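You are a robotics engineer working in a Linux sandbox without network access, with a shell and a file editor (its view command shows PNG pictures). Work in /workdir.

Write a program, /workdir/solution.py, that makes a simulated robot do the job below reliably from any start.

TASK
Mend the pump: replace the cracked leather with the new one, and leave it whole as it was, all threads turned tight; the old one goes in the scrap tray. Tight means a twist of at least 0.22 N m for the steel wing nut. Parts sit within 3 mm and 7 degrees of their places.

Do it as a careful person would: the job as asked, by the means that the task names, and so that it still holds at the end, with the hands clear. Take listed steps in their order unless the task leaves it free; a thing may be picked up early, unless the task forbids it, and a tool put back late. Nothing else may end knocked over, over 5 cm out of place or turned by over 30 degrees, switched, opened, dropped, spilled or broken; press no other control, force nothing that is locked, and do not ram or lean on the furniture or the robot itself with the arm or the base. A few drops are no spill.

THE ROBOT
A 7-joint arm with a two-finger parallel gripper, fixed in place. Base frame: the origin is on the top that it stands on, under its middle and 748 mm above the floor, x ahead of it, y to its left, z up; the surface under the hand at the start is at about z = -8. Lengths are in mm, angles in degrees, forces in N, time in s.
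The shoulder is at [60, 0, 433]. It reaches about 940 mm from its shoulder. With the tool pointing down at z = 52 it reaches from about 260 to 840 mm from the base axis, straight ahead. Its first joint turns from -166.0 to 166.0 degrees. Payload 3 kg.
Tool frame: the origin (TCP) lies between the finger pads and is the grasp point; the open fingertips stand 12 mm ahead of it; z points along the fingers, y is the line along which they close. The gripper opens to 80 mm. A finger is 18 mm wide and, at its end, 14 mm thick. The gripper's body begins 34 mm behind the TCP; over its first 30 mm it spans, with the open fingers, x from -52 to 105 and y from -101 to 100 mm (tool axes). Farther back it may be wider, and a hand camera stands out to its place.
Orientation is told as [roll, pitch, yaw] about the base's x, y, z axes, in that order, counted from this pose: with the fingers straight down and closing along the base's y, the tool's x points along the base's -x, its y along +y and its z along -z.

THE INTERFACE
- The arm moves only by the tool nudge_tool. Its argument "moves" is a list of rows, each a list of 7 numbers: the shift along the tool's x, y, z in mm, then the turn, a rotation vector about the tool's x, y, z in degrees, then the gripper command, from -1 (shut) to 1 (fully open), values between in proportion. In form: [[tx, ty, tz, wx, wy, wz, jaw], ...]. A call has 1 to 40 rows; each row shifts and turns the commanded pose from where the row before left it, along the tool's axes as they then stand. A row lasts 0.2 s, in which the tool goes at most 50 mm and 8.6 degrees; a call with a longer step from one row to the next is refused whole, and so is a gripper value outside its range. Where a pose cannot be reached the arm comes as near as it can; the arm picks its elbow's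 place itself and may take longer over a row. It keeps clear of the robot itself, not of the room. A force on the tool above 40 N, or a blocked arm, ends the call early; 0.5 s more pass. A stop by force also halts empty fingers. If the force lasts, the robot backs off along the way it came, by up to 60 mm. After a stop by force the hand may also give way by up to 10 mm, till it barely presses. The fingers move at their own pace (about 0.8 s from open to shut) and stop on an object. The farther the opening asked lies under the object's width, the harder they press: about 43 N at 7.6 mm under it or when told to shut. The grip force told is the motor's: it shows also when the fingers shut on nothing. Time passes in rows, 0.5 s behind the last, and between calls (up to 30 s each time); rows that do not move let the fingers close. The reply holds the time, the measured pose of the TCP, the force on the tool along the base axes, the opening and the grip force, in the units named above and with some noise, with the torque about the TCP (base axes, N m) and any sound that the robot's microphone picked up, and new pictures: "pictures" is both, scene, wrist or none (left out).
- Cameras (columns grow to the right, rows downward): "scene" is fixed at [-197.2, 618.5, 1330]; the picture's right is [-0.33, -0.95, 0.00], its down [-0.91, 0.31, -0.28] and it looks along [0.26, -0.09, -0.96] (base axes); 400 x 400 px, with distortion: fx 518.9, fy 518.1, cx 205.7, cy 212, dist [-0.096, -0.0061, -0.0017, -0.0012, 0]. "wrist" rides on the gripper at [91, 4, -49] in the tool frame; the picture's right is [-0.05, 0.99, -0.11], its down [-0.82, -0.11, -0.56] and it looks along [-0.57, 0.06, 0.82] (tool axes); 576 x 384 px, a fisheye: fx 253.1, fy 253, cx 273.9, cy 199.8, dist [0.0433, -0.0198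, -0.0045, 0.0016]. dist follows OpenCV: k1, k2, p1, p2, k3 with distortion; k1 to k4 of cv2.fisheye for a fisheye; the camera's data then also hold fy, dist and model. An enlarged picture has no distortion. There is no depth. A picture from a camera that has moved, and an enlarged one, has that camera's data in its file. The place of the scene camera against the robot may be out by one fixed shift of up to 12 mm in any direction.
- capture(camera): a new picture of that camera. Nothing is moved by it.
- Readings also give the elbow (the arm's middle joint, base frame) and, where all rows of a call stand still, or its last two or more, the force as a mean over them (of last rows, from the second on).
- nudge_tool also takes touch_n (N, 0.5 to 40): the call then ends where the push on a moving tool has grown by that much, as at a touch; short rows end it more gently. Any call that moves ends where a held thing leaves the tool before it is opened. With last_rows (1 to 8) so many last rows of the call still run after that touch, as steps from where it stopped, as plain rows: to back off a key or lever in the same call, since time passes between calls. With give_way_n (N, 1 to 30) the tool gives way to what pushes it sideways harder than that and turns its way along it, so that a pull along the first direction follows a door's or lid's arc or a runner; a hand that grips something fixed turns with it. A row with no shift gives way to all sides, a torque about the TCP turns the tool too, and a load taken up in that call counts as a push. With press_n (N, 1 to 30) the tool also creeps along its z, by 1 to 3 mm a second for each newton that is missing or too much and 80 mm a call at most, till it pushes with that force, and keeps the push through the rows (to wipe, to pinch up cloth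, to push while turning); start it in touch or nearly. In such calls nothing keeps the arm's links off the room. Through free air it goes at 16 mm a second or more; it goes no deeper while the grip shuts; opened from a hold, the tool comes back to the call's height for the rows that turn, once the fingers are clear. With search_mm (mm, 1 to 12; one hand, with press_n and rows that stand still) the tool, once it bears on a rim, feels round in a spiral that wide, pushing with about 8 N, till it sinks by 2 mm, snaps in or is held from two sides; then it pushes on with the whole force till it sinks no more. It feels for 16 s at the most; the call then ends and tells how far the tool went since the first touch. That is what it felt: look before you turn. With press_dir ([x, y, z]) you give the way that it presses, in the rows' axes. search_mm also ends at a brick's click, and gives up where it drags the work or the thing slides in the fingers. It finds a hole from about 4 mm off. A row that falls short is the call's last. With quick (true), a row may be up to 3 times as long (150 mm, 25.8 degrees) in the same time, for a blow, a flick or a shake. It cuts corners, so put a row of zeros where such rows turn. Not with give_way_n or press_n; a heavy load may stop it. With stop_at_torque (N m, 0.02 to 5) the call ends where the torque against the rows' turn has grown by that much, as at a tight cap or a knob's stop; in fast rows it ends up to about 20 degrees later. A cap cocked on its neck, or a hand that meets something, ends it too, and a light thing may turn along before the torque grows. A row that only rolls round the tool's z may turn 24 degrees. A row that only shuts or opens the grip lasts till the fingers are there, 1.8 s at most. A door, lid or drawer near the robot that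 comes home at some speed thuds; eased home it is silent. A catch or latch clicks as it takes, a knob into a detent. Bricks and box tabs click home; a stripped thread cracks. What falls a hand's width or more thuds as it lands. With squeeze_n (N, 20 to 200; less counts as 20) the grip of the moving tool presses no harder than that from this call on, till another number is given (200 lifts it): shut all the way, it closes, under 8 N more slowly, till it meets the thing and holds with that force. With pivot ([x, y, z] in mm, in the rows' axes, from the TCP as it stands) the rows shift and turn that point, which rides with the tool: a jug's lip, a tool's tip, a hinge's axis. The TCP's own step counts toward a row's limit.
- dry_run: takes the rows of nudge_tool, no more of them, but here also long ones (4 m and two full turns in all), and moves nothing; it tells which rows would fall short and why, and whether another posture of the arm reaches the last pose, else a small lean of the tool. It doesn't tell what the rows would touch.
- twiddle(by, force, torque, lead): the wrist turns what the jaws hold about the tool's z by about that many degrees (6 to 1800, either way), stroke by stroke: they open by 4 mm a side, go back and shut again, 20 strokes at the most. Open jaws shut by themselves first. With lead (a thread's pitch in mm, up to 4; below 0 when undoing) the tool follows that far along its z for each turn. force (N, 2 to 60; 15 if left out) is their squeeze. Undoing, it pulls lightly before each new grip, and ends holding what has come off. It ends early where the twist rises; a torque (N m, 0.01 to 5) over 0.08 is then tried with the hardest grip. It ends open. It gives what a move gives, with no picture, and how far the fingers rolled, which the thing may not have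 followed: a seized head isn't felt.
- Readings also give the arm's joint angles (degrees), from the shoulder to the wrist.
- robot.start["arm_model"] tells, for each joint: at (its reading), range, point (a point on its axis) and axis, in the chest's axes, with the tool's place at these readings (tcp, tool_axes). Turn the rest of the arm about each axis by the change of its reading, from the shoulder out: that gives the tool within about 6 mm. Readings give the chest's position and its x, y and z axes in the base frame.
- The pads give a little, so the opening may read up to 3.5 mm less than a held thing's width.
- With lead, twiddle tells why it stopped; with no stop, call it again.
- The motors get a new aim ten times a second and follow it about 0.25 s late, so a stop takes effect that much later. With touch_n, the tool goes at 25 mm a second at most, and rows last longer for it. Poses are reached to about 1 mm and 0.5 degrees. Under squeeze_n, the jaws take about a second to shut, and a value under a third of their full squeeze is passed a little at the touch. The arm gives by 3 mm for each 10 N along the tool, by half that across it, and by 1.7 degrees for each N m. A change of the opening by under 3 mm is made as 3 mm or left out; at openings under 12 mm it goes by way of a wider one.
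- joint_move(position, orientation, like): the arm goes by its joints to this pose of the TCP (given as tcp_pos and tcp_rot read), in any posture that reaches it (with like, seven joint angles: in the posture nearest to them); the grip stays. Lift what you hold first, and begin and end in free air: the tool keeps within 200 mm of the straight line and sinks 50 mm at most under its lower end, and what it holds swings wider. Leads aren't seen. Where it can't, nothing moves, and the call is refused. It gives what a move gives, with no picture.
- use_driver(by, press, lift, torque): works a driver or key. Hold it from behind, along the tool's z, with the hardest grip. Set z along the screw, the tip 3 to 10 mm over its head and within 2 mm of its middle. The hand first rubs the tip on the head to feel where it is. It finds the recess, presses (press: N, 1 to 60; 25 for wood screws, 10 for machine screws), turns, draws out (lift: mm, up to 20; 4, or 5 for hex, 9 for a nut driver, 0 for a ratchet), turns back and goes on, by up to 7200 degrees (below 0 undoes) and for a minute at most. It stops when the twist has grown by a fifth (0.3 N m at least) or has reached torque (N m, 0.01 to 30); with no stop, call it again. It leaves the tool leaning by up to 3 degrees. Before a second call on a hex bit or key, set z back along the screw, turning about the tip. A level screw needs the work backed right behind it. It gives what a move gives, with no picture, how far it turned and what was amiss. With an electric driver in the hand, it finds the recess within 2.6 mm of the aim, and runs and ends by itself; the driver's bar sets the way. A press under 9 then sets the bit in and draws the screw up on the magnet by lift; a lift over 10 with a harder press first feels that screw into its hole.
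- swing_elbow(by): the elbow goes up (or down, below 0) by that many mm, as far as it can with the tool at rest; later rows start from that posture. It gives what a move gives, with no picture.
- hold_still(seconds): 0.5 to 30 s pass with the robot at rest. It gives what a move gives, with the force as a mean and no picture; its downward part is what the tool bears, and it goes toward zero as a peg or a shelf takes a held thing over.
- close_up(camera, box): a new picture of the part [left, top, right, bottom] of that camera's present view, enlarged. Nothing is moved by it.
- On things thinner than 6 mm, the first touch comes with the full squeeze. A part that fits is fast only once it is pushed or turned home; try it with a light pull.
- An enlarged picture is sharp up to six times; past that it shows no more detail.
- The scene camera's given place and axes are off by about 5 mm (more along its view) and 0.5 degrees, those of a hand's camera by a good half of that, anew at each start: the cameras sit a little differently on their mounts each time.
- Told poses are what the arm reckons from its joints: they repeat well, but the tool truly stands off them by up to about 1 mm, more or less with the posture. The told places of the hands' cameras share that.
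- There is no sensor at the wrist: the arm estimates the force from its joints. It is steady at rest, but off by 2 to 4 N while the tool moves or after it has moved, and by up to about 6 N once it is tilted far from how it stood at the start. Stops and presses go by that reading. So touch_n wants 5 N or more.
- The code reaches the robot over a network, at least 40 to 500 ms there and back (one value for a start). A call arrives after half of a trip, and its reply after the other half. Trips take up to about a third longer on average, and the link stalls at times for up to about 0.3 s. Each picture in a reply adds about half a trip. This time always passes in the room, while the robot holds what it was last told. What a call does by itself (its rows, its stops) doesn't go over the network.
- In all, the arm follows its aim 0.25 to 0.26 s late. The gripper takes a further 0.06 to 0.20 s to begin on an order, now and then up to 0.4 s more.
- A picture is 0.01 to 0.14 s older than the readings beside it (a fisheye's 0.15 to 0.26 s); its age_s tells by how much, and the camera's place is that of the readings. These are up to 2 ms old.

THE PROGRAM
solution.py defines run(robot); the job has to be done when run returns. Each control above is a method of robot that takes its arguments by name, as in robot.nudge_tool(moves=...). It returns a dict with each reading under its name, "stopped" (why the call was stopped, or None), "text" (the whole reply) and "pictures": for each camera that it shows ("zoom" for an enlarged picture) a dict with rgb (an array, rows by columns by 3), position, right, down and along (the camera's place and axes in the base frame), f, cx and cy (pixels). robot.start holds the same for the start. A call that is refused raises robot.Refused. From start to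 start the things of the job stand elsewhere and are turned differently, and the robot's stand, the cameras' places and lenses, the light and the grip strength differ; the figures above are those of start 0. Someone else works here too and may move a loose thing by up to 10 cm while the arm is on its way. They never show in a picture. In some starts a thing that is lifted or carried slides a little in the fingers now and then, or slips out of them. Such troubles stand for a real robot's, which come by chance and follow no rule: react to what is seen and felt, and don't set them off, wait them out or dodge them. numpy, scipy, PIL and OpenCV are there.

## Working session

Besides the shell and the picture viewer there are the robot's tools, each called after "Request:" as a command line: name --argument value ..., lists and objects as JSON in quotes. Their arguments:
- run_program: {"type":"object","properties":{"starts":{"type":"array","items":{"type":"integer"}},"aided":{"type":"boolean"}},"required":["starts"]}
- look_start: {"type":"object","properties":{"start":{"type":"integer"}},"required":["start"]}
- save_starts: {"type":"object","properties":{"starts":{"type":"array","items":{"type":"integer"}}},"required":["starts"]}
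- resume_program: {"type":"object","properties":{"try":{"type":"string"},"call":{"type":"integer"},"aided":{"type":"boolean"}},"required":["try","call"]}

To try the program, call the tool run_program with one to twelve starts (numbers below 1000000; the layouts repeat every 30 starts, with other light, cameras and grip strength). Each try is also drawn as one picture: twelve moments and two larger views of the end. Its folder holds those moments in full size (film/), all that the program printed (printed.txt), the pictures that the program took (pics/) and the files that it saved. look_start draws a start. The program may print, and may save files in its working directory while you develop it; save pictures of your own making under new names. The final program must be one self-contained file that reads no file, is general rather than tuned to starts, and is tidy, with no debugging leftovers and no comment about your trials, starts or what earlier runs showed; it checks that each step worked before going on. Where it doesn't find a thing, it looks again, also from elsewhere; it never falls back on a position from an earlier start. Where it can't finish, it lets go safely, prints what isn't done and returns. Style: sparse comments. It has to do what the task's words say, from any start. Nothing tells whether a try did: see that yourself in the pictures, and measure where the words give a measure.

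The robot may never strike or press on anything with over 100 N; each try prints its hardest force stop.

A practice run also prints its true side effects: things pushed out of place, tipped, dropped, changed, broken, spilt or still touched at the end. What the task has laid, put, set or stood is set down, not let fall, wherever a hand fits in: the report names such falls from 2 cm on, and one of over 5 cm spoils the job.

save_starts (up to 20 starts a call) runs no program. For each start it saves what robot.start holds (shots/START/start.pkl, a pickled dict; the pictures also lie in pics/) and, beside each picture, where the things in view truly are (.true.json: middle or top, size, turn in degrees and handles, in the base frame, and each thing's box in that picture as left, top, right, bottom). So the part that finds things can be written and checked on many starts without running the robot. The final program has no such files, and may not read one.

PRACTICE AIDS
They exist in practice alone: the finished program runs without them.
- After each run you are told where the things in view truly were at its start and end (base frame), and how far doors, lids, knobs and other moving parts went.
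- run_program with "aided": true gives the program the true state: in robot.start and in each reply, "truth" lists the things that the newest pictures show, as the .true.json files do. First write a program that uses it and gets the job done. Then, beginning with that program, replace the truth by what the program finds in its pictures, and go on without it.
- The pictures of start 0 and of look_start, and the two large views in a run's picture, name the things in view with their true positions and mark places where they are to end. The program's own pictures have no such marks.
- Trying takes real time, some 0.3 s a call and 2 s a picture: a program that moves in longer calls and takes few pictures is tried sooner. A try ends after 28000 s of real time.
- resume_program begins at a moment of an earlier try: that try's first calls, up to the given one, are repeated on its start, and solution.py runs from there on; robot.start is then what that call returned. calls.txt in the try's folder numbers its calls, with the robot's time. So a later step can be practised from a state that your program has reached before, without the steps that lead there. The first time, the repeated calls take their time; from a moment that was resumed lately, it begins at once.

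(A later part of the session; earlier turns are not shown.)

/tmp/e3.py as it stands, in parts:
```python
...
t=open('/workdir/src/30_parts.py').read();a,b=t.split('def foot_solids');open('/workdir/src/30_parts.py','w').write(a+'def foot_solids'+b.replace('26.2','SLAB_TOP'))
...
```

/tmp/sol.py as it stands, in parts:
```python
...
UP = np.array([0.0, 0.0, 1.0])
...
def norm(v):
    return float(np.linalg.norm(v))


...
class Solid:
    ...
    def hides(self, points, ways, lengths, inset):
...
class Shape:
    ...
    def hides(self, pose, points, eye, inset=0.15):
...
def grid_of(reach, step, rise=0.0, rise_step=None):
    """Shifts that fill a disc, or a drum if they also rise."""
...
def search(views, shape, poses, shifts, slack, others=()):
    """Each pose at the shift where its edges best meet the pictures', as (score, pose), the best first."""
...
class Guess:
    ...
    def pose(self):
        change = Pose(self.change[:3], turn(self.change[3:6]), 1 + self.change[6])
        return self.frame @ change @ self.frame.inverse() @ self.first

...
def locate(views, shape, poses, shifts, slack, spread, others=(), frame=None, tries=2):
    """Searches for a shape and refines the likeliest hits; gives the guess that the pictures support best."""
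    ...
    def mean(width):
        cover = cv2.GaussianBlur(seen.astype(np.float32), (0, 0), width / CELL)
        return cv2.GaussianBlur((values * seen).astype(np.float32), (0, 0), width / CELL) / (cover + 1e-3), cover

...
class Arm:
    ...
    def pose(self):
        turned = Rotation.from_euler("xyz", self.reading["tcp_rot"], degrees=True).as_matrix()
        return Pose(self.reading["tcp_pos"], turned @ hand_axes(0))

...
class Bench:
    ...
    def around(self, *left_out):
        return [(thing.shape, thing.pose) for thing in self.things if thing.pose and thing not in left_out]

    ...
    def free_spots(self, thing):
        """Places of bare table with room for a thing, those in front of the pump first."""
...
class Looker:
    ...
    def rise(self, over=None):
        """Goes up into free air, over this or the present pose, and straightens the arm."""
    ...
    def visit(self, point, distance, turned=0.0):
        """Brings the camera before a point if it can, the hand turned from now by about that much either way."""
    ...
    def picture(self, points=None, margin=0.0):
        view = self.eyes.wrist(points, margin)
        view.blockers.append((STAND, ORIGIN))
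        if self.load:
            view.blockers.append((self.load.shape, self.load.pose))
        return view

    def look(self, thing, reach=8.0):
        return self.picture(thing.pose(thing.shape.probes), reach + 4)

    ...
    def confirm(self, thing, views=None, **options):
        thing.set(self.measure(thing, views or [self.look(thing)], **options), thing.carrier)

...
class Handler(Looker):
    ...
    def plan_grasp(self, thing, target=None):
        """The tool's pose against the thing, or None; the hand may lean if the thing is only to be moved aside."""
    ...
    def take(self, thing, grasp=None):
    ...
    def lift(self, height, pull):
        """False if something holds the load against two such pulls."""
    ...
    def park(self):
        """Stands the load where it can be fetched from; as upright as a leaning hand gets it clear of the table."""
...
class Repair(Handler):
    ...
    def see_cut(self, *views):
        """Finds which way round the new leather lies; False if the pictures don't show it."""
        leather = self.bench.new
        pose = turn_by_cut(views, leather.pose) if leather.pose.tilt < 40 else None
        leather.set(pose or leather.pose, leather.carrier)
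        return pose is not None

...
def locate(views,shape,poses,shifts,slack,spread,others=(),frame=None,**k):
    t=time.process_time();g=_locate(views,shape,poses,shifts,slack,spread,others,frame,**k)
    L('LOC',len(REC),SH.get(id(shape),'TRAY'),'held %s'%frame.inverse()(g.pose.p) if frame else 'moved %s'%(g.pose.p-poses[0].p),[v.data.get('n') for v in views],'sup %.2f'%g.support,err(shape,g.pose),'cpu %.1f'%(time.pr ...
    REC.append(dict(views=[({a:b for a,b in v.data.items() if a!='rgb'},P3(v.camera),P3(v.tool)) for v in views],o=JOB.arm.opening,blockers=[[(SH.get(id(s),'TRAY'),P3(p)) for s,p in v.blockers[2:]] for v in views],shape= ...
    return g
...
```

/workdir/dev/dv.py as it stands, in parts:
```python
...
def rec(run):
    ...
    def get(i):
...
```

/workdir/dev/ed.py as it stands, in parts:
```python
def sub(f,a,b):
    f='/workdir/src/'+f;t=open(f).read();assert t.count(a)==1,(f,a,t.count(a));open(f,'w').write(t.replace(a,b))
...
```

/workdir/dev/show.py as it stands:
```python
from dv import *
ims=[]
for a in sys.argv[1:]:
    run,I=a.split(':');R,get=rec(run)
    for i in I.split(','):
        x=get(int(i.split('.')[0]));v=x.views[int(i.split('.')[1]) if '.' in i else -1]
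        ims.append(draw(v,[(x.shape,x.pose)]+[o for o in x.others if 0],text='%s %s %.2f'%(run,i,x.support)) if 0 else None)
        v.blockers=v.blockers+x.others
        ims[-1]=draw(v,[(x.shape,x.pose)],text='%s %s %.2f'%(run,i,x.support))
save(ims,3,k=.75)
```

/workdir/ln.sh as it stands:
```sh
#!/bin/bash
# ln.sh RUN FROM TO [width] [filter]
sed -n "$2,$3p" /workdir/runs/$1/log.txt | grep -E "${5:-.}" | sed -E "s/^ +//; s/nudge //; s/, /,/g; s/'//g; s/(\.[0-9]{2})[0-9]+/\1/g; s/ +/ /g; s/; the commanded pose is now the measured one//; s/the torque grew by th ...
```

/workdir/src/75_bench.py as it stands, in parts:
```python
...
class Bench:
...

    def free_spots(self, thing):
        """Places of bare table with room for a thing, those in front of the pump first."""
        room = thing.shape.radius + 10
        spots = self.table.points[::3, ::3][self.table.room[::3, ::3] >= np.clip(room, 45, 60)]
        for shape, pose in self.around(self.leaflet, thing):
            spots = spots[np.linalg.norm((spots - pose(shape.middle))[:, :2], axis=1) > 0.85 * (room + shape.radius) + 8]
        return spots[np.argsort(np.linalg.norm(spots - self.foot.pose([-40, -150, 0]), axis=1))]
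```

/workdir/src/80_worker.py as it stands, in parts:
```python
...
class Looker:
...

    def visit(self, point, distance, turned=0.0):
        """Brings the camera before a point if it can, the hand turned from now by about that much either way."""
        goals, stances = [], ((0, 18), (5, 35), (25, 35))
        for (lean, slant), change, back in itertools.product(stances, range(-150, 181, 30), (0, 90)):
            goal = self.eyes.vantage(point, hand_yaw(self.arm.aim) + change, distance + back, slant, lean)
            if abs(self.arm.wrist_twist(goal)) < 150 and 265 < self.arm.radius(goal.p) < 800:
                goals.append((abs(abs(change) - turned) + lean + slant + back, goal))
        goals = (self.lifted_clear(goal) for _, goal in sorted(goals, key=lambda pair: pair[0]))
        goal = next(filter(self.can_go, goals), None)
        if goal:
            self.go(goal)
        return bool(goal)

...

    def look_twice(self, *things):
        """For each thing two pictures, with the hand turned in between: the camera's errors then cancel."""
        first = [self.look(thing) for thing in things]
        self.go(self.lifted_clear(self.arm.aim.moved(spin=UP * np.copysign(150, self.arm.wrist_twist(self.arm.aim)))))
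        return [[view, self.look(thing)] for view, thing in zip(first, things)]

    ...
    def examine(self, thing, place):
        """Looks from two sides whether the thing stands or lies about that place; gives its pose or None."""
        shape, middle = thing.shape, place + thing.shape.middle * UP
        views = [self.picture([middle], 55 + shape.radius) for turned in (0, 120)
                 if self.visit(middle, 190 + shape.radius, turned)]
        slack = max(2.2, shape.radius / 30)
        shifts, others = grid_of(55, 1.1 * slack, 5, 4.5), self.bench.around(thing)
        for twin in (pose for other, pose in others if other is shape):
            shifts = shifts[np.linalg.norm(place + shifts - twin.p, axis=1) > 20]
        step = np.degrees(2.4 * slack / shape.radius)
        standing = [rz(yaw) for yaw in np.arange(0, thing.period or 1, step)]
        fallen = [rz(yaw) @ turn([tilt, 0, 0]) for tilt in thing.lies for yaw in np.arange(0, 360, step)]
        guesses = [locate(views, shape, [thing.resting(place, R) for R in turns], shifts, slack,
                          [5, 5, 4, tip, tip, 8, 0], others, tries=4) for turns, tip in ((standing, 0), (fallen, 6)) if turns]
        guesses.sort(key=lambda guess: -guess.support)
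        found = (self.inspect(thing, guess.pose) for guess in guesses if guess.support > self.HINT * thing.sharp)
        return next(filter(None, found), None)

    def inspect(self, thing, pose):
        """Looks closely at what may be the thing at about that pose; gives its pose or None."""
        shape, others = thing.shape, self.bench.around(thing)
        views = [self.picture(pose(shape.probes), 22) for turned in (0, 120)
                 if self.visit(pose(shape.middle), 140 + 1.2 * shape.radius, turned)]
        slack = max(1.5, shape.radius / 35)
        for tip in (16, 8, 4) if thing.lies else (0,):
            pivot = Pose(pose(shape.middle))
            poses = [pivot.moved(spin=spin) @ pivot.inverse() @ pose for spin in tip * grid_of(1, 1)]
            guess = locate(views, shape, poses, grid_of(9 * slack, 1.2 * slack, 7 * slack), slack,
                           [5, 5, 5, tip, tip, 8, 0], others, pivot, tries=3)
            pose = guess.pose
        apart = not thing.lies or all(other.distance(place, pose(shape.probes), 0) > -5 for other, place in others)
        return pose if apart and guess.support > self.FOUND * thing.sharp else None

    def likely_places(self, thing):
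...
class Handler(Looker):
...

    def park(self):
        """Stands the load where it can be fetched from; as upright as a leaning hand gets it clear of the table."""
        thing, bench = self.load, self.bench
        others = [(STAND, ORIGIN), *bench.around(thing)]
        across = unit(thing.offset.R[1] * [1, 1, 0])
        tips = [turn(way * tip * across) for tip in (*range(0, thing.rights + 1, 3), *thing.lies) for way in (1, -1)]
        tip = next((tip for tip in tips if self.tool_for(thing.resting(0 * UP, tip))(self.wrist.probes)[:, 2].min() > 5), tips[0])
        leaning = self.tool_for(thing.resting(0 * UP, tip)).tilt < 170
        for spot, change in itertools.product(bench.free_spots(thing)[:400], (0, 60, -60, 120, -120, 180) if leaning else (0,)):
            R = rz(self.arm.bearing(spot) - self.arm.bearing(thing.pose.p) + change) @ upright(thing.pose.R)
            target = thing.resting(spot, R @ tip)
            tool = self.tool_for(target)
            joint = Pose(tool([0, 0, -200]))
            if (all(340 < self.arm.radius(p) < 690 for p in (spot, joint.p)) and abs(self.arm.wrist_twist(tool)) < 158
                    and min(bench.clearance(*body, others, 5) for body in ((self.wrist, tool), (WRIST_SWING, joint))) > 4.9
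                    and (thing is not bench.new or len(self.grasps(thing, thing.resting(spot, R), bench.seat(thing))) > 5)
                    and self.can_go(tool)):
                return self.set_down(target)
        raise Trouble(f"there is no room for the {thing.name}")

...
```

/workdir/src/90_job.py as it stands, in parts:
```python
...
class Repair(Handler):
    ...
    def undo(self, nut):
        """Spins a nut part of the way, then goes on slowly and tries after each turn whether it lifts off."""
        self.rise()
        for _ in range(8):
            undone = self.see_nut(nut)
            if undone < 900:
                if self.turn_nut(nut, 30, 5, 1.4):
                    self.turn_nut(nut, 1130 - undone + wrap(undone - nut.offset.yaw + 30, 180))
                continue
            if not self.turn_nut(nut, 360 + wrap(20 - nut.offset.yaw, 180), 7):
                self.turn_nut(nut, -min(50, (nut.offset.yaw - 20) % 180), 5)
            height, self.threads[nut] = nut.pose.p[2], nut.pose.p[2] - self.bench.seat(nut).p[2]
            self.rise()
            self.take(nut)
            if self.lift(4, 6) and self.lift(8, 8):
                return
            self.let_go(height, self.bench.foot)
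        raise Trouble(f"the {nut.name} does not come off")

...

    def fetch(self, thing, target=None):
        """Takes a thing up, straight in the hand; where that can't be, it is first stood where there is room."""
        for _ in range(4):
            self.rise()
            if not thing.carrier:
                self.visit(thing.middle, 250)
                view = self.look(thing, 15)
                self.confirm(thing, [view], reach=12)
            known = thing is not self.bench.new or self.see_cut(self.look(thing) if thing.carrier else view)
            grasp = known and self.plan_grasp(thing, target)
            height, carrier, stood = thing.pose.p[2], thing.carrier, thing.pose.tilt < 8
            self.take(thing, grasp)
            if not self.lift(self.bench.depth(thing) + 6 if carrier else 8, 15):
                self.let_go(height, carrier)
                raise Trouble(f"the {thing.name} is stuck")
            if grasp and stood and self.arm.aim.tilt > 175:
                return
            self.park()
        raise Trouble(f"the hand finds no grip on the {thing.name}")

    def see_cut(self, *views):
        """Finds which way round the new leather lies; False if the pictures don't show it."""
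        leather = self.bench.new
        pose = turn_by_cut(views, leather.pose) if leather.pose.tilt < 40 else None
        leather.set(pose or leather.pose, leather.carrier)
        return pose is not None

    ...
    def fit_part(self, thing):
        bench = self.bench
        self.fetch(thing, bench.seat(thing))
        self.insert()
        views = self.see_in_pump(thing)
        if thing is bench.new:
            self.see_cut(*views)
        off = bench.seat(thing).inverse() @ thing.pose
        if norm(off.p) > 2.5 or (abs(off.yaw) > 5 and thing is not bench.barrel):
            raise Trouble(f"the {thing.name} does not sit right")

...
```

```bash
cd /workdir && ./ln.sh 032_start1 1286 1460 150 'LOC|!!|> (fetch|take|park|see_cut|plan)|= ' | head -90
```

```text
> fetch new leather
LOC 136 LEATHER moved [-1.3 -0.3 0. ] [894] sup 0.78 err [-1.1 -0.9 1.3] yaw 1.5 tilt 0.0/0 cpu 0.1
> see_cut
= False
> take new leather 0
> plan_grasp new leather
LOC 137 LEATHER moved [ 0.2 0.2 -0. ] [898] sup 0.76 err [-0.9 -0.7 1.3] yaw 1.5 tilt 0.0/0 cpu 0.0
= True
> park
LOC 138 PINCHED_LEATHER held [ 1.9 0. 22. ] [906] sup 0.65 err [-2.2 -0.5 2.1] yaw 67.8 tilt 0.6/0 cpu 0.1
LOC 139 PINCHED_LEATHER held [ 0. -0. 23.] [906] sup 0.62 err [-0.6 0.2 1.1] yaw 67.8 tilt 0.4/0 cpu 0.0
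= True
= -0.58
LOC 140 LEATHER moved [-0. 0.4 -0. ] [914] sup 0.66 err [-1.3 -0.2 1.3] yaw 1.5 tilt 0.0/0 cpu 0.1
LOC 141 LEATHER moved [ 0.1 -0.7 0. ] [919] sup 0.78 err [-1.2 -0.9 1.3] yaw 1.5 tilt 0.0/0 cpu 0.1
> see_cut
= False
> take new leather 0
> plan_grasp new leather
LOC 142 LEATHER moved [ 0.3 0.1 -0. ] [923] sup 0.74 err [-0.9 -0.9 1.3] yaw 1.5 tilt 0.0/0 cpu 0.0
= True
> park
LOC 143 PINCHED_LEATHER held [ 0.6 0.1 23. ] [931] sup 0.62 err [-1.5 -0.5 1.1] yaw 73.4 tilt 0.4/0 cpu 0.1
LOC 144 PINCHED_LEATHER held [-0. 0. 23.5] [931] sup 0.60 err [-0.8 -0.2 0.7] yaw 73.4 tilt 0.1/0 cpu 0.0
= True
= -0.14
LOC 145 LEATHER moved [ 0.2 -0.8 -0. ] [939] sup 0.64 err [-1. 0.2 1.3] yaw 1.5 tilt 0.0/0 cpu 0.1
LOC 146 LEATHER moved [-0. -0.3 0. ] [943] sup 0.77 err [-1. -0.1 1.3] yaw 1.5 tilt 0.0/0 cpu 0.1
> see_cut
= False
> take new leather 0
> plan_grasp new leather
LOC 147 LEATHER moved [ 0.4 0.6 -0. ] [947] sup 0.74 err [-0.7 0.5 1.3] yaw 1.5 tilt 0.0/0 cpu 0.0
= True
> park
LOC 148 PINCHED_LEATHER held [ 1.3 0. 23.1] [955] sup 0.60 err [-1.5 -1.3 2.2] yaw 79.4 tilt 0.4/0 cpu 0.1
LOC 149 PINCHED_LEATHER held [ 0. -0. 24.] [955] sup 0.63 err [-0.4 -0.6 1.2] yaw 79.4 tilt 0.1/0 cpu 0.0
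= True
= -0.57
LOC 150 LEATHER moved [ 0.1 0.3 -0. ] [963] sup 0.65 err [-1. -0.6 1.3] yaw 1.5 tilt 0.0/0 cpu 0.1
LOC 151 LEATHER moved [-0.1 -0.2 0. ] [967] sup 0.77 err [-1.1 -0.8 1.3] yaw 1.5 tilt 0.0/0 cpu 0.1
> see_cut
= False
> take new leather 0
> plan_grasp new leather
LOC 152 LEATHER moved [4.8 2.9 0. ] [971] sup 0.05 err [-26.3 -80.9 1.3] yaw 0.5 tilt 0.0/0 cpu 0.0
!! Lost the new leather is not where it should be
LOC 153 LEATHER moved [ 0.2 -0.9 -5.2] [984,987] sup 0.68 err [-0.8 -0.9 0.1] yaw 43.7 tilt 0.0/0 cpu 0.2
LOC 154 LEATHER moved [ 4.7 -7.8 1.6] [984,987] sup 0.38 err [-0.9 -0.3 -3.5] yaw -87.8 tilt 144.6/0 cpu 9.1
LOC 155 LEATHER held [ 0.2 0.1 -8.2] [990,993] sup 0.68 err [-0.6 -0.8 2. ] yaw 44.1 tilt 0.7/0 cpu 0.6
LOC 156 LEATHER held [ 0.1 -0.1 -10.2] [990,993] sup 0.68 err [-0.7 -0.8 2. ] yaw 44.6 tilt 0.7/0 cpu 0.5
LOC 157 LEATHER held [ 0.1 -0.1 -10.2] [990,993] sup 0.68 err [-0.6 -0.8 2. ] yaw 44.2 tilt 0.7/0 cpu 0.6
> fetch new leather
LOC 158 LEATHER moved [-0.2 0.3 0. ] [998] sup 0.76 err [-0.9 -0.5 2. ] yaw 44.2 tilt 0.7/0 cpu 0.1
> see_cut
= True
> plan_grasp new leather
> take new leather
LOC 159 LEATHER moved [ 0.2 0.2 -0. ] [1003] sup 0.72 err [-0.6 -0.2 2. ] yaw 1.2 tilt 0.7/0 cpu 0.0
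= True
!! DROP new leather row 8 of 15
```

```bash
cd /workdir && ./ln.sh 032_start1 1396 1413 200; cd dev; python3 show.py 032_start1:136,141,151,152,158,137
```

```text
# 961 1 t 1508.7 [59.9,654.7,23.6] [0.1,-0.1,34.4] F [0.8,-0.4,-0.9] Tz -0.04 o 26.9 g 0.1 j3,-5,28
# 962 4 t 1510.2 [59.8,654.6,68.9] [0.2,-0.1,34.4] F [1.2,-0.1,-0.8] Tz -0.15 o 26.9 g 0.1 j3,-5,30
LOC 150 LEATHER moved [ 0.1 0.3 -0. ] [963] sup 0.65 err [-1. -0.6 1.3] yaw 1.5 tilt 0.0/0 cpu 0.1
> rise
# 964 9 t 1513.2 [60.4,639.5,305.6] [0.1,0.0,34.4] F [0.6,-0.4,-0.7] Tz -0.05 o 26.9 g 0.1 j6,-3,50
> visit 250
# 966 6 t 1515.3 [69.9,661.5,192.1] [0.1,-0.1,34.4] F [-0.6,0.5,-0.3] Tz 0.01 o 26.9 g 0.1 j5,-5,41
LOC 151 LEATHER moved [-0.1 -0.2 0. ] [967] sup 0.77 err [-1.1 -0.8 1.3] yaw 1.5 tilt 0.0/0 cpu 0.1
> see_cut
= False
> take new leather 0
> plan_grasp new leather
# 969 1 t 1516.8 [69.9,661.4,192.4] [0.1,-0.1,34.4] F [-0.6,0.5,-0.3] Tz 0.01 o 26.9 g 0.1 j5,-5,41
# 970 6 t 1518.7 [59.7,655.2,64.2] [0.0,0.1,40.5] F [1.6,0.3,-0.2] Tz -0.04 o 26.9 g 0.1 j4,-7,30
LOC 152 LEATHER moved [4.8 2.9 0. ] [971] sup 0.05 err [-26.3 -80.9 1.3] yaw 0.5 tilt 0.0/0 cpu 0.0
!! Lost the new leather is not where it should be
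> recover
> rise
```

View /workdir/v/a.png

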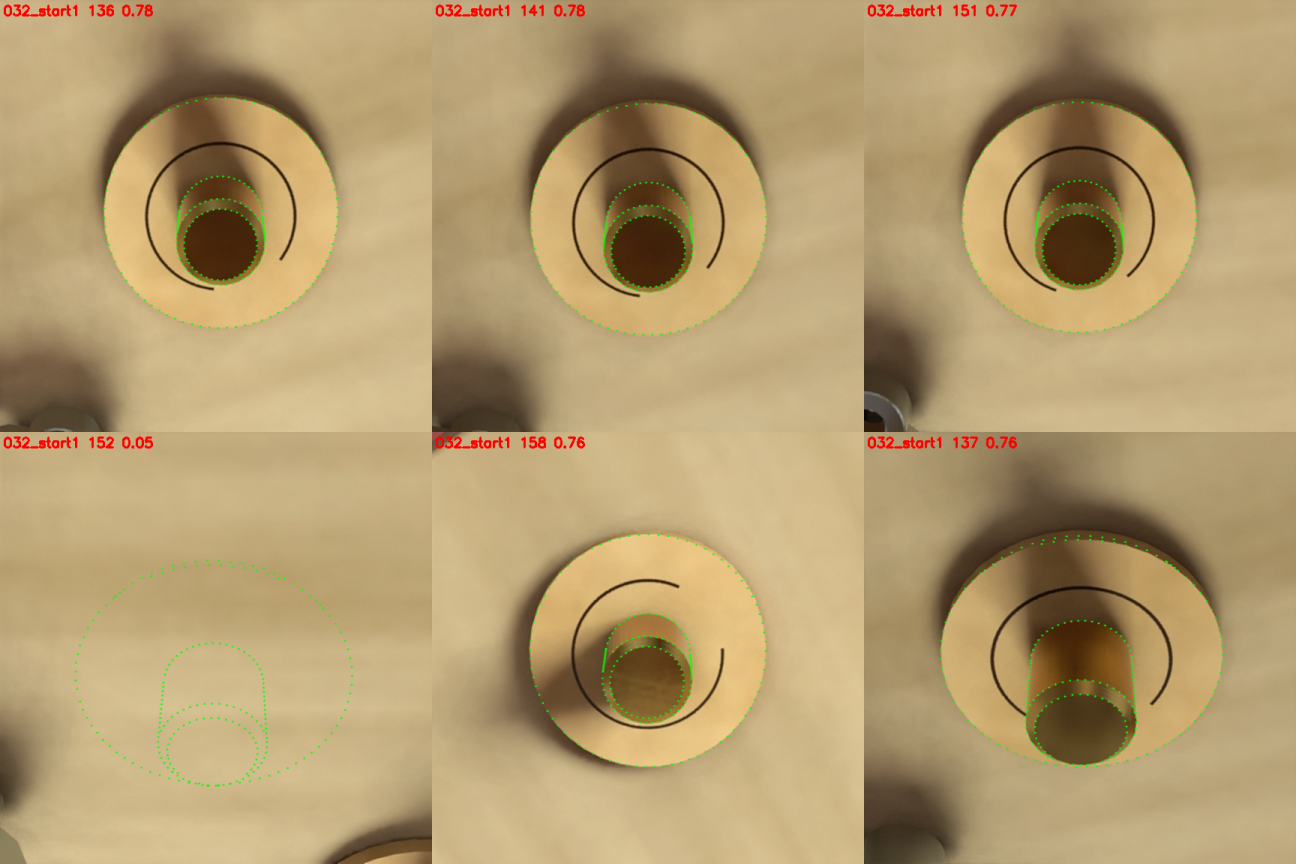

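```bash
cd /workdir && cat src/10_head.py src/20_shape.py src/30_parts.py
```

```text
"""Replaces the leather of a hand pump: takes the pump apart, swaps the leather and builds it up again."""
import contextlib
import functools
import itertools

import cv2
import numpy as np
from scipy.ndimage import maximum_filter1d, uniform_filter1d
from scipy.optimize import least_squares
from scipy.spatial.transform import Rotation

UP = np.array([0.0, 0.0, 1.0])
CELL = 5.0


def wrap(angle, period=360.0):
    return (angle + period / 2) % period - period / 2


def turn(vector):
    return Rotation.from_rotvec(vector, degrees=True).as_matrix()


def turn_of(matrix):
    return Rotation.from_matrix(matrix).as_rotvec(degrees=True)


def rz(angle):
    c, s = np.cos(np.radians(angle)), np.sin(np.radians(angle))
    return np.array([[c, -s, 0.0], [s, c, 0.0], [0.0, 0.0, 1.0]])


def unit(v):
    return v / (np.linalg.norm(v, axis=-1, keepdims=True) + 1e-12)


def norm(v):
    return float(np.linalg.norm(v))


def heading(v):
    return float(np.degrees(np.arctan2(v[1], v[0])))


def upright(R):
    """The orientation tipped the shortest way until its z points up."""
    axis = np.cross(R[:, 2], UP) + 1e-6 * R[:, 0]
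    return turn(unit(axis) * np.degrees(np.arccos(np.clip(R[2, 2], -1, 1)))) @ R


def at_height(p, z):
    return np.array([p[0], p[1], z], float)


class Pose:
    """Place, orientation and scale of a thing."""

    def __init__(self, p, R=None, s=1.0):
        self.p = np.array(p, float)
        self.R = np.eye(3) if R is None else R
        self.s = s

    def __call__(self, points):
        return self.s * np.asarray(points, float) @ self.R.T + self.p

    def __matmul__(self, other):
        return Pose(self(other.p), self.R @ other.R, self.s * other.s)

    def inverse(self):
        return Pose(-self.R.T @ self.p / self.s, self.R.T, 1 / self.s)

    def moved(self, shift=(0, 0, 0), spin=(0, 0, 0), grow=0.0):
        return Pose(self.p + shift, turn(spin) @ self.R, self.s * (1 + grow))

    @property
    def yaw(self):
        return heading(self.R[:, 0])

    @property
    def tilt(self):
        return float(np.degrees(np.arccos(np.clip(self.R[2, 2], -1, 1))))


ORIGIN = Pose([0, 0, 0])


# ---------------------------------------------------------------- shapes

class Solid:
    """A convex body lofted through rings of corners, with points along its edges."""

    def __init__(self, rings, spacing=3.0, cavities=(), drawn=True):
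        v = np.array(rings, float)
        beside = np.roll(v, -1, 1)
        self.middle = v.mean((0, 1))
        self.radius = np.linalg.norm(v - self.middle, axis=2).max()
        self.corners = v.reshape(-1, 3)
        self.cavities = cavities
        walls = unit(np.cross(beside[1:] - v[:-1], v[1:] - beside[:-1]))
        walls *= np.sign(np.sum(walls * (v[:-1] - self.middle), 2))[..., None]
        caps = unit(np.cross(v, beside).sum(1))[[0, -1]]
        caps *= np.sign(np.sum(caps * (v[[0, -1], 0] - self.middle), 1))[:, None]
        self.normals = np.vstack([walls.reshape(-1, 3), caps])
        self.offsets = np.sum(self.normals * np.vstack([v[:-1].reshape(-1, 3), v[[0, -1], 0]]), 1)
        self._loft = v, beside, walls, caps, spacing
        self.edges = [self.edge_points(1), *[cavity.edge_points(-1) for cavity in cavities]] if drawn else []

    def edge_points(self, side):
        """Rows of place, direction and the normals of the two faces that meet there."""
        v, beside, walls, caps, spacing = self._loft
        walls = side * walls
        ends = np.broadcast_to(caps[:, None], (2, v.shape[1], 3))
        faces = np.concatenate([ends[:1], walls, ends[1:]])
        around = np.stack([v, beside, faces[:-1], faces[1:]], 2).reshape(-1, 4, 3)
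        along = np.stack([v[:-1], v[1:], walls, np.roll(walls, 1, 1)], 2).transpose(1, 0, 2, 3).reshape(-1, 4, 3)
        edges = np.vstack([around, along])
        length = np.linalg.norm(edges[:, 1] - edges[:, 0], axis=1)
        total = np.cumsum(length)
        marks = np.arange(0.47 * spacing, total[-1], spacing)
        index = np.searchsorted(total, marks)
        share = 1 - (total[index] - marks) / length[index]
        points = edges[index]
        run = points[:, 1] - points[:, 0]
        points[:, 0] += share[:, None] * run
        points[:, 1] = unit(run)
        return points

    def distances(self, points):
        outside = (points @ self.normals.T - self.offsets).max(1)
        within = [(cavity.offsets - points @ cavity.normals.T)[:, :-1].min(1) for cavity in self.cavities]
        return np.max([outside, *within], 0)

    def span(self, points, ways, inset):
        slope = ways @ self.normals.T
        slope[np.abs(slope) < 1e-9] = 1e-9
        t = (self.offsets - inset - points @ self.normals.T) / slope
        return np.where(slope < 0, t, 0).max(1).clip(0), np.where(slope > 0, t, 1e6).min(1)

    def hides(self, points, ways, lengths, inset):
        to_middle = self.middle - points
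        ahead = np.sum(to_middle * ways, 1).clip(0)
        near = np.flatnonzero(np.sum(to_middle ** 2, 1) - ahead ** 2 < (self.radius - min(inset, 0)) ** 2)
        hidden = np.zeros(len(points), bool)
        if len(near):
            enter, leave = self.span(points[near], ways[near], inset)
            leave = np.minimum(leave, lengths[near])
            depth = leave - enter
            for cavity in self.cavities:
                a, b = cavity.span(points[near], ways[near], -abs(inset) - 0.05)
                depth -= (np.minimum(b, leave) - np.maximum(a, enter)).clip(0)
            hidden[near] = depth > 0.02
        return hidden


class Shape:
    def __init__(self, *solids):
        self.solids = solids
        edges = np.vstack([e for solid in solids for e in solid.edges] or [np.zeros((0, 4, 3))])
        self.points, self.ways, self.face_a, self.face_b = edges.transpose(1, 0, 2)
        self.crease = np.sum(self.face_a * self.face_b, 1) < 0.83
        self.corners = np.vstack([solid.corners for solid in solids])
        self.middle = (self.corners.min(0) + self.corners.max(0)) / 2
        self.radius = np.linalg.norm(self.corners - self.middle, axis=1).max()
        probes = np.vstack([self.corners, *[solid.edge_points(1)[:, 0] for solid in solids]])
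        self.probes = probes[np.unique(probes // np.clip(self.radius / 12, 4, 15), axis=0, return_index=True)[1]]

    def hides(self, pose, points, eye, inset=0.15):
        back = pose.inverse()
        points = back(points)
        ways, lengths = unit(back(eye) - points), np.linalg.norm(back(eye) - points, axis=1)
        hidden = np.zeros(len(points), bool)
        for solid in self.solids:
            hidden |= solid.hides(points, ways, lengths, inset)
        return hidden

    def distance(self, pose, points, least):
        """A lower bound of how near the points come to the shape, if that is nearer than least."""
        points = pose.inverse()(points)
        for solid in self.solids:
            near = points[np.linalg.norm(points - solid.middle, axis=1) < solid.radius + least / pose.s]
            if len(near):
                least = min(least, pose.s * solid.distances(near).min())
        return least

    def visible(self, pose, eye, others=(), most=100000):
        """Indices of the edge points that show from the eye: outlines and creases."""
        sight = unit(pose.inverse()(eye) - self.points)
        a, b = np.sum(sight * self.face_a, 1), np.sum(sight * self.face_b, 1)
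        index = np.flatnonzero(((a > 0) != (b > 0)) | (self.crease & (np.minimum(a, b) > 0.12)))
        if len(index) > most:
            index = index[np.linspace(0, len(index) - 1, most).astype(int)]
        index = index[~self.hides(pose, pose(self.points[index]), eye)]
        for shape, place in others:
            index = index[~shape.hides(place, pose(self.points[index]), eye)]
        return index


def lathe(profile, centre=(0, 0), sides=40, squash=1.0, **options):
    a = np.arange(sides) * 2 * np.pi / sides
    rings = [np.stack([centre[0] + r * np.cos(a), centre[1] + squash * r * np.sin(a), np.full(sides, z)], 1)
             for r, z in profile]
    return Solid(rings, **options)


def box_ring(x, y, z):
    return [(x[0], y[0], z), (x[1], y[0], z), (x[1], y[1], z), (x[0], y[1], z)]


def block(x, y, z, **options):
    return Solid([box_ring(x, y, level) for level in z], **options)


def rod(start, end, radius, **options):
    """A round bar in the plane x = 0, between two (y, z) points."""
    start, end = np.array([0, *start], float), np.array([0, *end], float)
    across = np.cross(unit(end - start), [1, 0, 0])
    a = np.arange(16)[:, None] * np.pi / 8
    ring = radius * (np.cos(a) * [1, 0, 0] + np.sin(a) * across)
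    return Solid([start + ring, end + ring], **options)


def rounded_ring(half_x, half_y, radius, z):
    ring = []
    for quarter, (sx, sy) in enumerate([(1, 1), (-1, 1), (-1, -1), (1, -1)]):
        for a in np.radians(90 * quarter + np.linspace(0, 90, 5)):
            ring.append((sx * (half_x - radius) + radius * np.cos(a), sy * (half_y - radius) + radius * np.sin(a), z))
    return ring


# ---------------------------------------------------------------- the things
# Nominal sizes; the real ones are measured as a scale. Each part has its origin under its axis.

SLAB_TOP, SOCKET_TOP, STUD_X, STUD_TOP, PLATE_BOTTOM, NUT_SPAN = 26.2, 49.8, 58.0, 147.3, 14.0, 41.6
LEATHER_SEAT, BARREL_SEAT, HEAD_SEAT, NUT_SEAT, KNOB_TOP = 40.0, 44.0, 110.0, 134.4, 188.0
FALLEN = 40.0


def foot_solids():
    rim = [(5.6 * (1 - np.sin(a)), 5.6 * (1 - np.cos(a))) for a in np.radians([10, 30, 60, 90])]
    rim += [(inset, SLAB_TOP - z) for inset, z in rim[::-1]]
    socket = lathe([(25.5, LEATHER_SEAT), (25.5, 47.9)])
    chamfer = lathe([(25.5, 47.9), (27.6, SOCKET_TOP)])
    solids = [Solid([rounded_ring(90 - inset, 60 - inset, 5.6 - inset, z) for inset, z in rim], 4),
              lathe([(34, SLAB_TOP), (34, SOCKET_TOP)], sides=28, cavities=(socket, chamfer)),
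              rod((50, 14.3), (87.9, 14.3), 9.4)]
    for x in (-STUD_X, STUD_X):
        solids.append(lathe([(3.83, SLAB_TOP), (3.83, STUD_TOP - 0.85), (3, STUD_TOP)], (x, 0), 16, spacing=2))
        solids.append(lathe([(8.9, SLAB_TOP), (8.9, 33)], (x, 0), 6))
    return solids


def barrel_solids(z=0.0):
    return [lathe([(25, z), (25, z + 80)], spacing=2, cavities=[lathe([(22.6, z), (22.6, z + 80)], spacing=2)])]


def head_solids(z=0.0):
    holes = [lathe([(4.9, z + 14), (4.9, z + 23.5)], (x, 0), 16, spacing=1) for x in (-STUD_X, STUD_X)]
    spout = [(-15, z + 33.8), (-42.3, z + 33.9), (-52, z + 28.9), (-57.9, z + 17.3)]
    return [block((-74, 74), (-26.9, 26.9), (z + 14, z + 23.5), spacing=2, cavities=holes),
            lathe([(18.55, z), (20, z + 4), (20, z + 14)], sides=28),
            lathe([(23.1, z + 23.5), (23.1, z + 39.8), (5.55, z + 52)], sides=28),
            lathe([(4, z + 50), (4, z + 60)], sides=12),
            lathe([(10.4, z + 57.9), (14, z + 61.1), (14, z + 73.9), (9.95, z + 78)], sides=28, spacing=2),
            *[rod(a, b, 6.55) for a, b in zip(spout, spout[1:])]]


def nut_solids():
    wing = [(7, 2.2), (13.8, 4.2), (20.9, 13.1), (20.7, 22), (12.4, 22), (7, 11.6)]
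    hole = lathe([(4.35, 0), (4.35, 11.6)], sides=20, spacing=1)
    return [lathe([(9.04, 0), (9.04, 11.6)], sides=28, spacing=1, cavities=[hole]),
            *[Solid([[(side * r, y, z) for r, z in wing] for y in (-1.87, 1.87)], 1) for side in (-1, 1)]]


def leather_solids(squash=1.0):
    return [lathe([(23.5, 0), (25, 4)], squash=squash, spacing=2),
            lathe([(9, 4), (9, 20.4), (7.4, 22)], sides=28, squash=squash, spacing=1.2)]


def tray_shape(half_x, half_y):
    def rings(*levels):
        return [rounded_ring(half_x - inset, half_y - inset, 13 - inset, z) for inset, z in levels]

    return Shape(Solid(rings((3, 0), (0.5, 4), (0, 28)), cavities=[Solid(rings((12, 4), (6, 6.5), (3.5, 11), (3, 28)))]))


@functools.lru_cache(None)
def finger_shape(opening):
    solids = []
    for side in (-1, 1):
        y = side * (opening / 2 + np.array([(0, 9.45), (9.45, 14.45), (8.05, 15.6), (16.5, 24.4), (13, 26.5)]))
        solids += [block((-8.5, 8.5), y[0], (-5.75, 9.85), spacing=1),
                   block((-8.5, 8.5), y[1], (-5.75, 9.85), spacing=1),
                   Solid([box_ring((-8.85, 8.85), y[2], -5.75), box_ring((-10.4, 10.4), y[3], -21)], 1.5),
                   block((-10.7, 10.7), y[4], (-38, -20), drawn=False)]
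    return Shape(*solids)


def wrist_shape(camera):
    """The hand with its camera and the arm's last link."""
    housing = Solid([camera(box_ring((-20, 20), (-16.5, 16.5), z)) for z in (-36, 0)])
    return Shape(*HAND.solids, housing, block((20, 100), (-18, 18), (-115, -65)), lathe([(46, -105), (46, -260)], sides=12))


FOOT = Shape(*foot_solids())
BARREL = Shape(*barrel_solids())
HEAD = Shape(*head_solids())
NUT = Shape(*nut_solids())
PUMP = Shape(*foot_solids(), *barrel_solids(BARREL_SEAT), *head_solids(HEAD_SEAT))
LEATHER = Shape(*leather_solids())
PINCHED_LEATHER = Shape(*leather_solids(0.89))
WEIGHT = Shape(LEATHER.solids[1])
PIPES = Shape(FOOT.solids[2], *PUMP.solids[-3:])
TRAY = tray_shape(65.5, 55.5)
LEAFLET = Shape(Solid([box_ring((-210, 210), (-96, -93), 1), box_ring((-210, 210), (40, 43), 264)], 8),
                Solid([box_ring((-150, 150), (-92, 97), 0), box_ring((-150, 150), (42, 45), 255)], drawn=False))
HAND = Shape(Solid([box_ring((-19, 19), (-100, 100), -34), box_ring((-31, 31), (-102, 102), -100)], 14),
             block((-52, -20), (-20, 20), (-85, -45), spacing=14))
WRIST_SWING = Shape(lathe([(110, -50), (150, -20), (150, 50)], sides=20))
STAND = Shape(block((-200, 146), (-130, 218), (66, 100), drawn=False),
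              lathe([(95, 100), (95, 520)], (45, 0), 12, drawn=False),
              lathe([(38, 100), (38, 900)], (-160, 180), 12, drawn=False))
```

```bash
cd /workdir && cat dev/ed.py && cat > dev/tmp.py <<'E'
from ed import *
sub('80','''    def visit(self, point, distance, turned=0.0):
        """Brings the camera before a point if it can, the hand turned from now by about that much either way."""
        goals, stances = [], ((0, 18), (5, 35), (25, 35))
''','''    def visit(self, point, distance, turned=0.0, others=()):
        """Brings the camera before a point if it can, the hand turned from now by about that much either way."""
        goals, stances, patch = [], ((0, 18), (5, 35), (25, 35)), point + grid_of(15, 15)
''')
sub('80','''                goals.append((abs(abs(change) - turned) + lean + slant + back, goal))
''','''                hidden = np.any([shape.hides(pose, patch, goal(self.eyes.bracket.p)) for shape, pose in others], 0)
                goals.append((abs(abs(change) - turned) + lean + slant + back + 200 * hidden.mean(), goal))
''')
sub('80','''    def look_twice(self''','''    def look_round(self, thing, points, margin, distance, turns=(0, 120)):
        """Pictures of these points from several sides, past what stands round the thing."""
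        return [self.picture(points, margin) for turned in turns
                if self.visit(np.mean(points, 0), distance, turned, self.bench.around(thing))]

    def look_twice(self''')
sub('80','''        shape, middle = thing.shape, place + thing.shape.middle * UP
        views = [self.picture([middle], 55 + shape.radius) for turned in (0, 120)
                 if self.visit(middle, 190 + shape.radius, turned)]
''','''        shape = thing.shape
        views = self.look_round(thing, [place + shape.middle * UP], 55 + shape.radius, 190 + shape.radius)
''')
sub('80','''        views = [self.picture(pose(shape.probes), 22) for turned in (0, 120)
                 if self.visit(pose(shape.middle), 140 + 1.2 * shape.radius, turned)]
''','''        views = self.look_round(thing, pose(shape.probes), 22, 140 + 1.2 * shape.radius)
''')
sub('80','''        return pose if apart and guess.support > self.FOUND * thing.sharp else None
''','''        singly = [locate([view], shape, [pose], grid_of(0, 1), 0.8, [1, 1, 0, 0, 0, 0, 0], others) for view in views]
        return pose if apart and sum(guess.support - self.FOUND * thing.sharp for guess in singly) > 0 else None
''')
sub('90','''            self.rise()
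            if not thing.carrier:
                self.visit(thing.middle, 250)
                view = self.look(thing, 15)
                self.confirm(thing, [view], reach=12)
            known = thing is not self.bench.new or self.see_cut(self.look(thing) if thing.carrier else view)
            grasp = known and self.plan_grasp(thing, target)
''','''            self.rise()
            grasp = self.size_up(thing) and self.plan_grasp(thing, target)
            if not (grasp or self.plan_grasp(thing)) and self.make_room(thing):
                continue
''')
sub('90','''    def fetch(self''','''    def size_up(self, thing):
        """Looks how a thing lies; False if it is the new leather and its cut is not made out."""
        views = []
        for turned in (0, 150) if thing is self.bench.new or not thing.carrier else ():
            views += self.look_round(thing, thing.pose(thing.shape.probes), 19, 250, [turned]) or [self.look(thing, 15)]
            self.confirm(thing, views, reach=12)
            if thing is not self.bench.new or self.see_cut(views):
                return True
        return not views

    def make_room(self, thing):
        """Stands the loose part that hems a thing in farther off; False if there is none."""
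        bench = self.bench
        for other in (bench.head, bench.barrel, *bench.nuts):
            near = other is not thing and norm(other.middle - thing.middle) < 2 * other.shape.radius + 25
            if near and not other.carrier and self.plan_grasp(other):
                self.take(other)
                self.lift(8, 15)
                self.park(thing)
                return True
        return False

    def fetch(self''')
sub('90','def see_cut(self, *views)','def see_cut(self, views)')
sub('90','self.see_cut(*views)','self.see_cut(views)')
sub('90','''        for _ in range(4):
            self.rise()
            grasp''','''        for _ in range(5):
            self.rise()
            grasp''')
sub('80','def park(self):','def park(self, *shunned):')
sub('80','bench.free_spots(thing)','bench.free_spots(thing, shunned)')
sub('75','''    def free_spots(self, thing):
        """Places of bare table with room for a thing, those in front of the pump first."""''','''    def free_spots(self, thing, shunned):
        """Places of bare table with room for a thing, far from the shunned ones; those in front of the pump first."""''')
sub('75','''        return spots[np.argsort''','''        for other in shunned:
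            spots = spots[np.linalg.norm(spots - other.middle, axis=1) > 2 * room + 30]
        return spots[np.argsort''')
E
cd dev && python3 tmp.py && cat > tmp.py <<'E'
from dv import *
import re
for run in sorted(glob.glob('/workdir/runs/032_*')):
    run=os.path.basename(run);R,get=rec(run);Ls=open(f'/workdir/runs/{run}/log.txt').read().split('\n')
    for i,l in enumerate(Ls):
        if 'LOC' in l and 'held' in l and re.search(r'\[\d+, \d+\] sup',l) and 'LOC' not in Ls[i+1]:
            x=get(int(l.split()[1]))
            s=[locate([v],x.shape,[x.pose],grid_of(0,1),0.8,[1,1,0,0,0,0,0],x.others).support for v in x.views]
            e=np.array(re.search(r'err \[(.*?)\]',l).group(1).split(),float)
            print(run[4:],l.split()[1],x.name,'TRUE' if norm(e)<12 else '    ','%.2f'%x.support,np.array(s))
E
python3 tmp.py | sort -k3,3 -k4,4
```

```text
def sub(f,a,b):
    f='/workdir/src/'+f;t=open(f).read();assert t.count(a)==1,(f,a,t.count(a));open(f,'w').write(t.replace(a,b))
def cut(f,a,b,new):
    f='/workdir/src/'+f;t=open(f).read();assert t.count(a)==1,(f,a,t.count(a));i=t.index(a);j=t.index(b,i+1) if b else len(t);open(f,'w').write(t[:i]+new+t[j:])Traceback (most recent call last):
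  File "/workdir/dev/tmp.py", line 2, in <module>
    sub('80','''    def visit(self, point, distance, turned=0.0):
    ~~~^^^^^^^^^^^^^^^^^^^^^^^^^^^^^^^^^^^^^^^^^^^^^^^^^^^^^^^^^^
            """Brings the camera before a point if it can, the hand turned from now by about that much either way."""
            ^^^^^^^^^^^^^^^^^^^^^^^^^^^^^^^^^^^^^^^^^^^^^^^^^^^^^^^^^^^^^^^^^^^^^^^^^^^^^^^^^^^^^^^^^^^^^^^^^^^^^^^^^
    ...<3 lines>...
            goals, stances, patch = [], ((0, 18), (5, 35), (25, 35)), point + grid_of(15, 15)
            ^^^^^^^^^^^^^^^^^^^^^^^^^^^^^^^^^^^^^^^^^^^^^^^^^^^^^^^^^^^^^^^^^^^^^^^^^^^^^^^^^
    ''')
    ^^^^
  File "/workdir/dev/ed.py", line 2, in sub
    f='/workdir/src/'+f;t=open(f).read();assert t.count(a)==1,(f,a,t.count(a));open(f,'w').write(t.replace(a,b))
                          ~~~~^^^
FileNotFoundError: [Errno 2] No such file or directory: '/workdir/src/80'
Traceback (most recent call last):
  File "/workdir/dev/tmp.py", line 2, in <module>
    sub('80','''    def visit(self, point, distance, turned=0.0):
    ~~~^^^^^^^^^^^^^^^^^^^^^^^^^^^^^^^^^^^^^^^^^^^^^^^^^^^^^^^^^^
  File "/workdir/dev/ed.py", line 2, in sub
    f='/workdir/src/'+f;t=open(f).read();assert t.count(a)==1,(f,a,t.count(a));open(f,'w').write(t.replace(a,b))
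                          ~~~~^^^
FileNotFoundError: [Errno 2] No such file or directory: '/workdir/src/80'
```

```bash
cd /workdir/dev && cat > ed.py <<'E'
import glob
def path(f):return glob.glob('/workdir/src/'+f+'*')[0]
def sub(f,a,b):
    f=path(f);t=open(f).read();assert t.count(a)==1,(f,a,t.count(a));open(f,'w').write(t.replace(a,b))
def cut(f,a,b,new):
    f=path(f);t=open(f).read();assert t.count(a)==1,(f,a,t.count(a));i=t.index(a);j=t.index(b,i+1) if b else len(t);open(f,'w').write(t[:i]+new+t[j:])
E
python3 tmp.py && cat > t3.py <<'E'
from dv import *
import re
for run in sorted(glob.glob('/workdir/runs/032_*')):
    run=os.path.basename(run);R,get=rec(run);Ls=open(f'/workdir/runs/{run}/log.txt').read().split('\n')
    for i,l in enumerate(Ls):
        if 'LOC' in l and 'held' in l and re.search(r'\[\d+, \d+\] sup',l) and 'LOC' not in Ls[i+1]:
            x=get(int(l.split()[1]))
            s=[locate([v],x.shape,[x.pose],grid_of(0,1),0.8,[1,1,0,0,0,0,0],x.others).support for v in x.views]
            e=np.array(re.search(r'err \[(.*?)\]',l).group(1).split(),float)
            print(run[4:],l.split()[1],x.name,'TRUE' if norm(e)<12 else '    ','%.2f'%x.support,np.array(s))
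E
python3 t3.py | sort -k3,3 -k4,4
```

```text
start1 108 BARREL      0.37 [0.34 0.41]
start1 115 BARREL      0.54 [0.61 0.42]
start1 118 BARREL TRUE 0.67 [0.65 0.67]
start1 181 BARREL TRUE 0.64 [0.62 0.59]
start2 100 BARREL TRUE 0.60 [0.55 0.67]
start3 74 HEAD      0.19 [0.26 0.25]
start3 69 HEAD      0.23 [0.21 0.25]
start2 205 HEAD      0.68 [0.56 0.63]
start2 213 HEAD      0.69 [0.55 0.62]
start2 216 HEAD      0.69 [0.63 0.61]
start2 198 HEAD      0.70 [0.58 0.62]
start2 179 HEAD      0.71 [0.64 0.61]
start2 208 HEAD      0.71 [0.62 0.6 ]
start1 130 HEAD TRUE 0.77 [0.63 0.65]
start1 57 HEAD TRUE 0.76 [0.62 0.64]
start2 182 HEAD TRUE 0.74 [0.65 0.55]
start2 88 HEAD TRUE 0.67 [0.49 0.54]
start3 83 HEAD TRUE 0.60 [0.52 0.52]
start1 157 LEATHER TRUE 0.68 [0.77 0.78]
start1 164 LEATHER TRUE 0.84 [0.81 0.8 ]
start1 96 LEATHER TRUE 0.82 [0.78 0.79]
start2 114 LEATHER TRUE 0.60 [0.64 0.53]
start3 57 LEATHER TRUE 0.69 [0.69 0.7 ]
start2 148 NUT      0.19 [0.26 0.14]
start3 145 NUT      0.21 [0.03 0.37]
start2 50 NUT      0.22 [0.22 0.22]
start2 66 NUT      0.26 [0.17 0.29]
start3 217 NUT      0.26 [0.22 0.31]
start3 229 NUT      0.26 [0.3  0.21]
start1 78 NUT      0.27 [0.23 0.28]
start2 153 NUT      0.28 [0.3  0.27]
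start3 140 NUT      0.28 [0.41 0.16]
start3 95 NUT      0.28 [0.31 0.26]
start3 212 NUT      0.29 [0.25 0.33]
start3 256 NUT      0.30 [0.3  0.28]
start3 251 NUT      0.31 [0.33 0.32]
start2 143 NUT      0.34 [0.34 0.34]
start3 179 NUT      0.34 [0.4 0.1]
start2 128 NUT      0.35 [0.3  0.39]
start3 154 NUT      0.35 [0.3  0.33]
start3 161 NUT      0.36 [0.58 0.04]
start3 261 NUT      0.37 [0.36 0.36]
start2 160 NUT      0.39 [0.34 0.36]
start3 172 NUT      0.42 [0.44 0.37]
start3 226 NUT      0.42 [0.35 0.4 ]
start3 135 NUT      0.48 [0.25 0.65]
start3 196 NUT      0.49 [0.22 0.44]
start3 244 NUT      0.51 [0.27 0.68]
start1 73 NUT      0.54 [0.25 0.63]
start1 83 NUT TRUE 0.73 [0.76 0.7 ]
start2 169 NUT TRUE 0.70 [0.66 0.64]
start2 57 NUT TRUE 0.67 [0.63 0.64]
start2 73 NUT TRUE 0.64 [0.61 0.68]
start3 106 NUT TRUE 0.50 [0.46 0.54]
start3 203 NUT TRUE 0.51 [0.55 0.6 ]
```

```bash
cd /workdir/dev && sed -i 's/0.8,\[1,1,0,0,0,0,0\],x.others)/1.0,[2,2,2,4,4,4,0],x.others,x.frame)/' t3.py && python3 t3.py | sort -k3,3 -k4,4 | awk '$4=="TRUE" || $4>0.33' | grep -v HEAD; python3 show.py 032_start1:115.0,115.1,73.1 032_start2:198.0,205.1 032_start3:172.0
```

```text
start1 108 BARREL      0.37 [0.42 0.41]
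start1 115 BARREL      0.54 [0.61 0.41]
start1 118 BARREL TRUE 0.67 [0.68 0.71]
start1 181 BARREL TRUE 0.64 [0.66 0.63]
start2 100 BARREL TRUE 0.60 [0.53 0.69]
start1 157 LEATHER TRUE 0.68 [0.75 0.79]
start1 164 LEATHER TRUE 0.84 [0.81 0.81]
start1 96 LEATHER TRUE 0.82 [0.78 0.79]
start2 114 LEATHER TRUE 0.60 [0.72 0.65]
start3 57 LEATHER TRUE 0.69 [0.69 0.69]
start2 143 NUT      0.34 [0.37 0.33]
start3 179 NUT      0.34 [0.39 0.11]
start2 128 NUT      0.35 [0.32 0.4 ]
start3 154 NUT      0.35 [0.34 0.35]
start3 161 NUT      0.36 [0.57 0.21]
start3 261 NUT      0.37 [0.39 0.39]
start2 160 NUT      0.39 [0.38 0.36]
start3 172 NUT      0.42 [0.42 0.38]
start3 226 NUT      0.42 [0.41 0.39]
start3 135 NUT      0.48 [0.33 0.65]
start3 196 NUT      0.49 [0.23 0.43]
start3 244 NUT      0.51 [0.29 0.68]
start1 73 NUT      0.54 [0.24 0.59]
start1 83 NUT TRUE 0.73 [0.77 0.73]
start2 169 NUT TRUE 0.70 [0.66 0.66]
start2 57 NUT TRUE 0.67 [0.64 0.65]
start2 73 NUT TRUE 0.64 [0.63 0.68]
start3 106 NUT TRUE 0.50 [0.58 0.61]
start3 203 NUT TRUE 0.51 [0.59 0.61]
```

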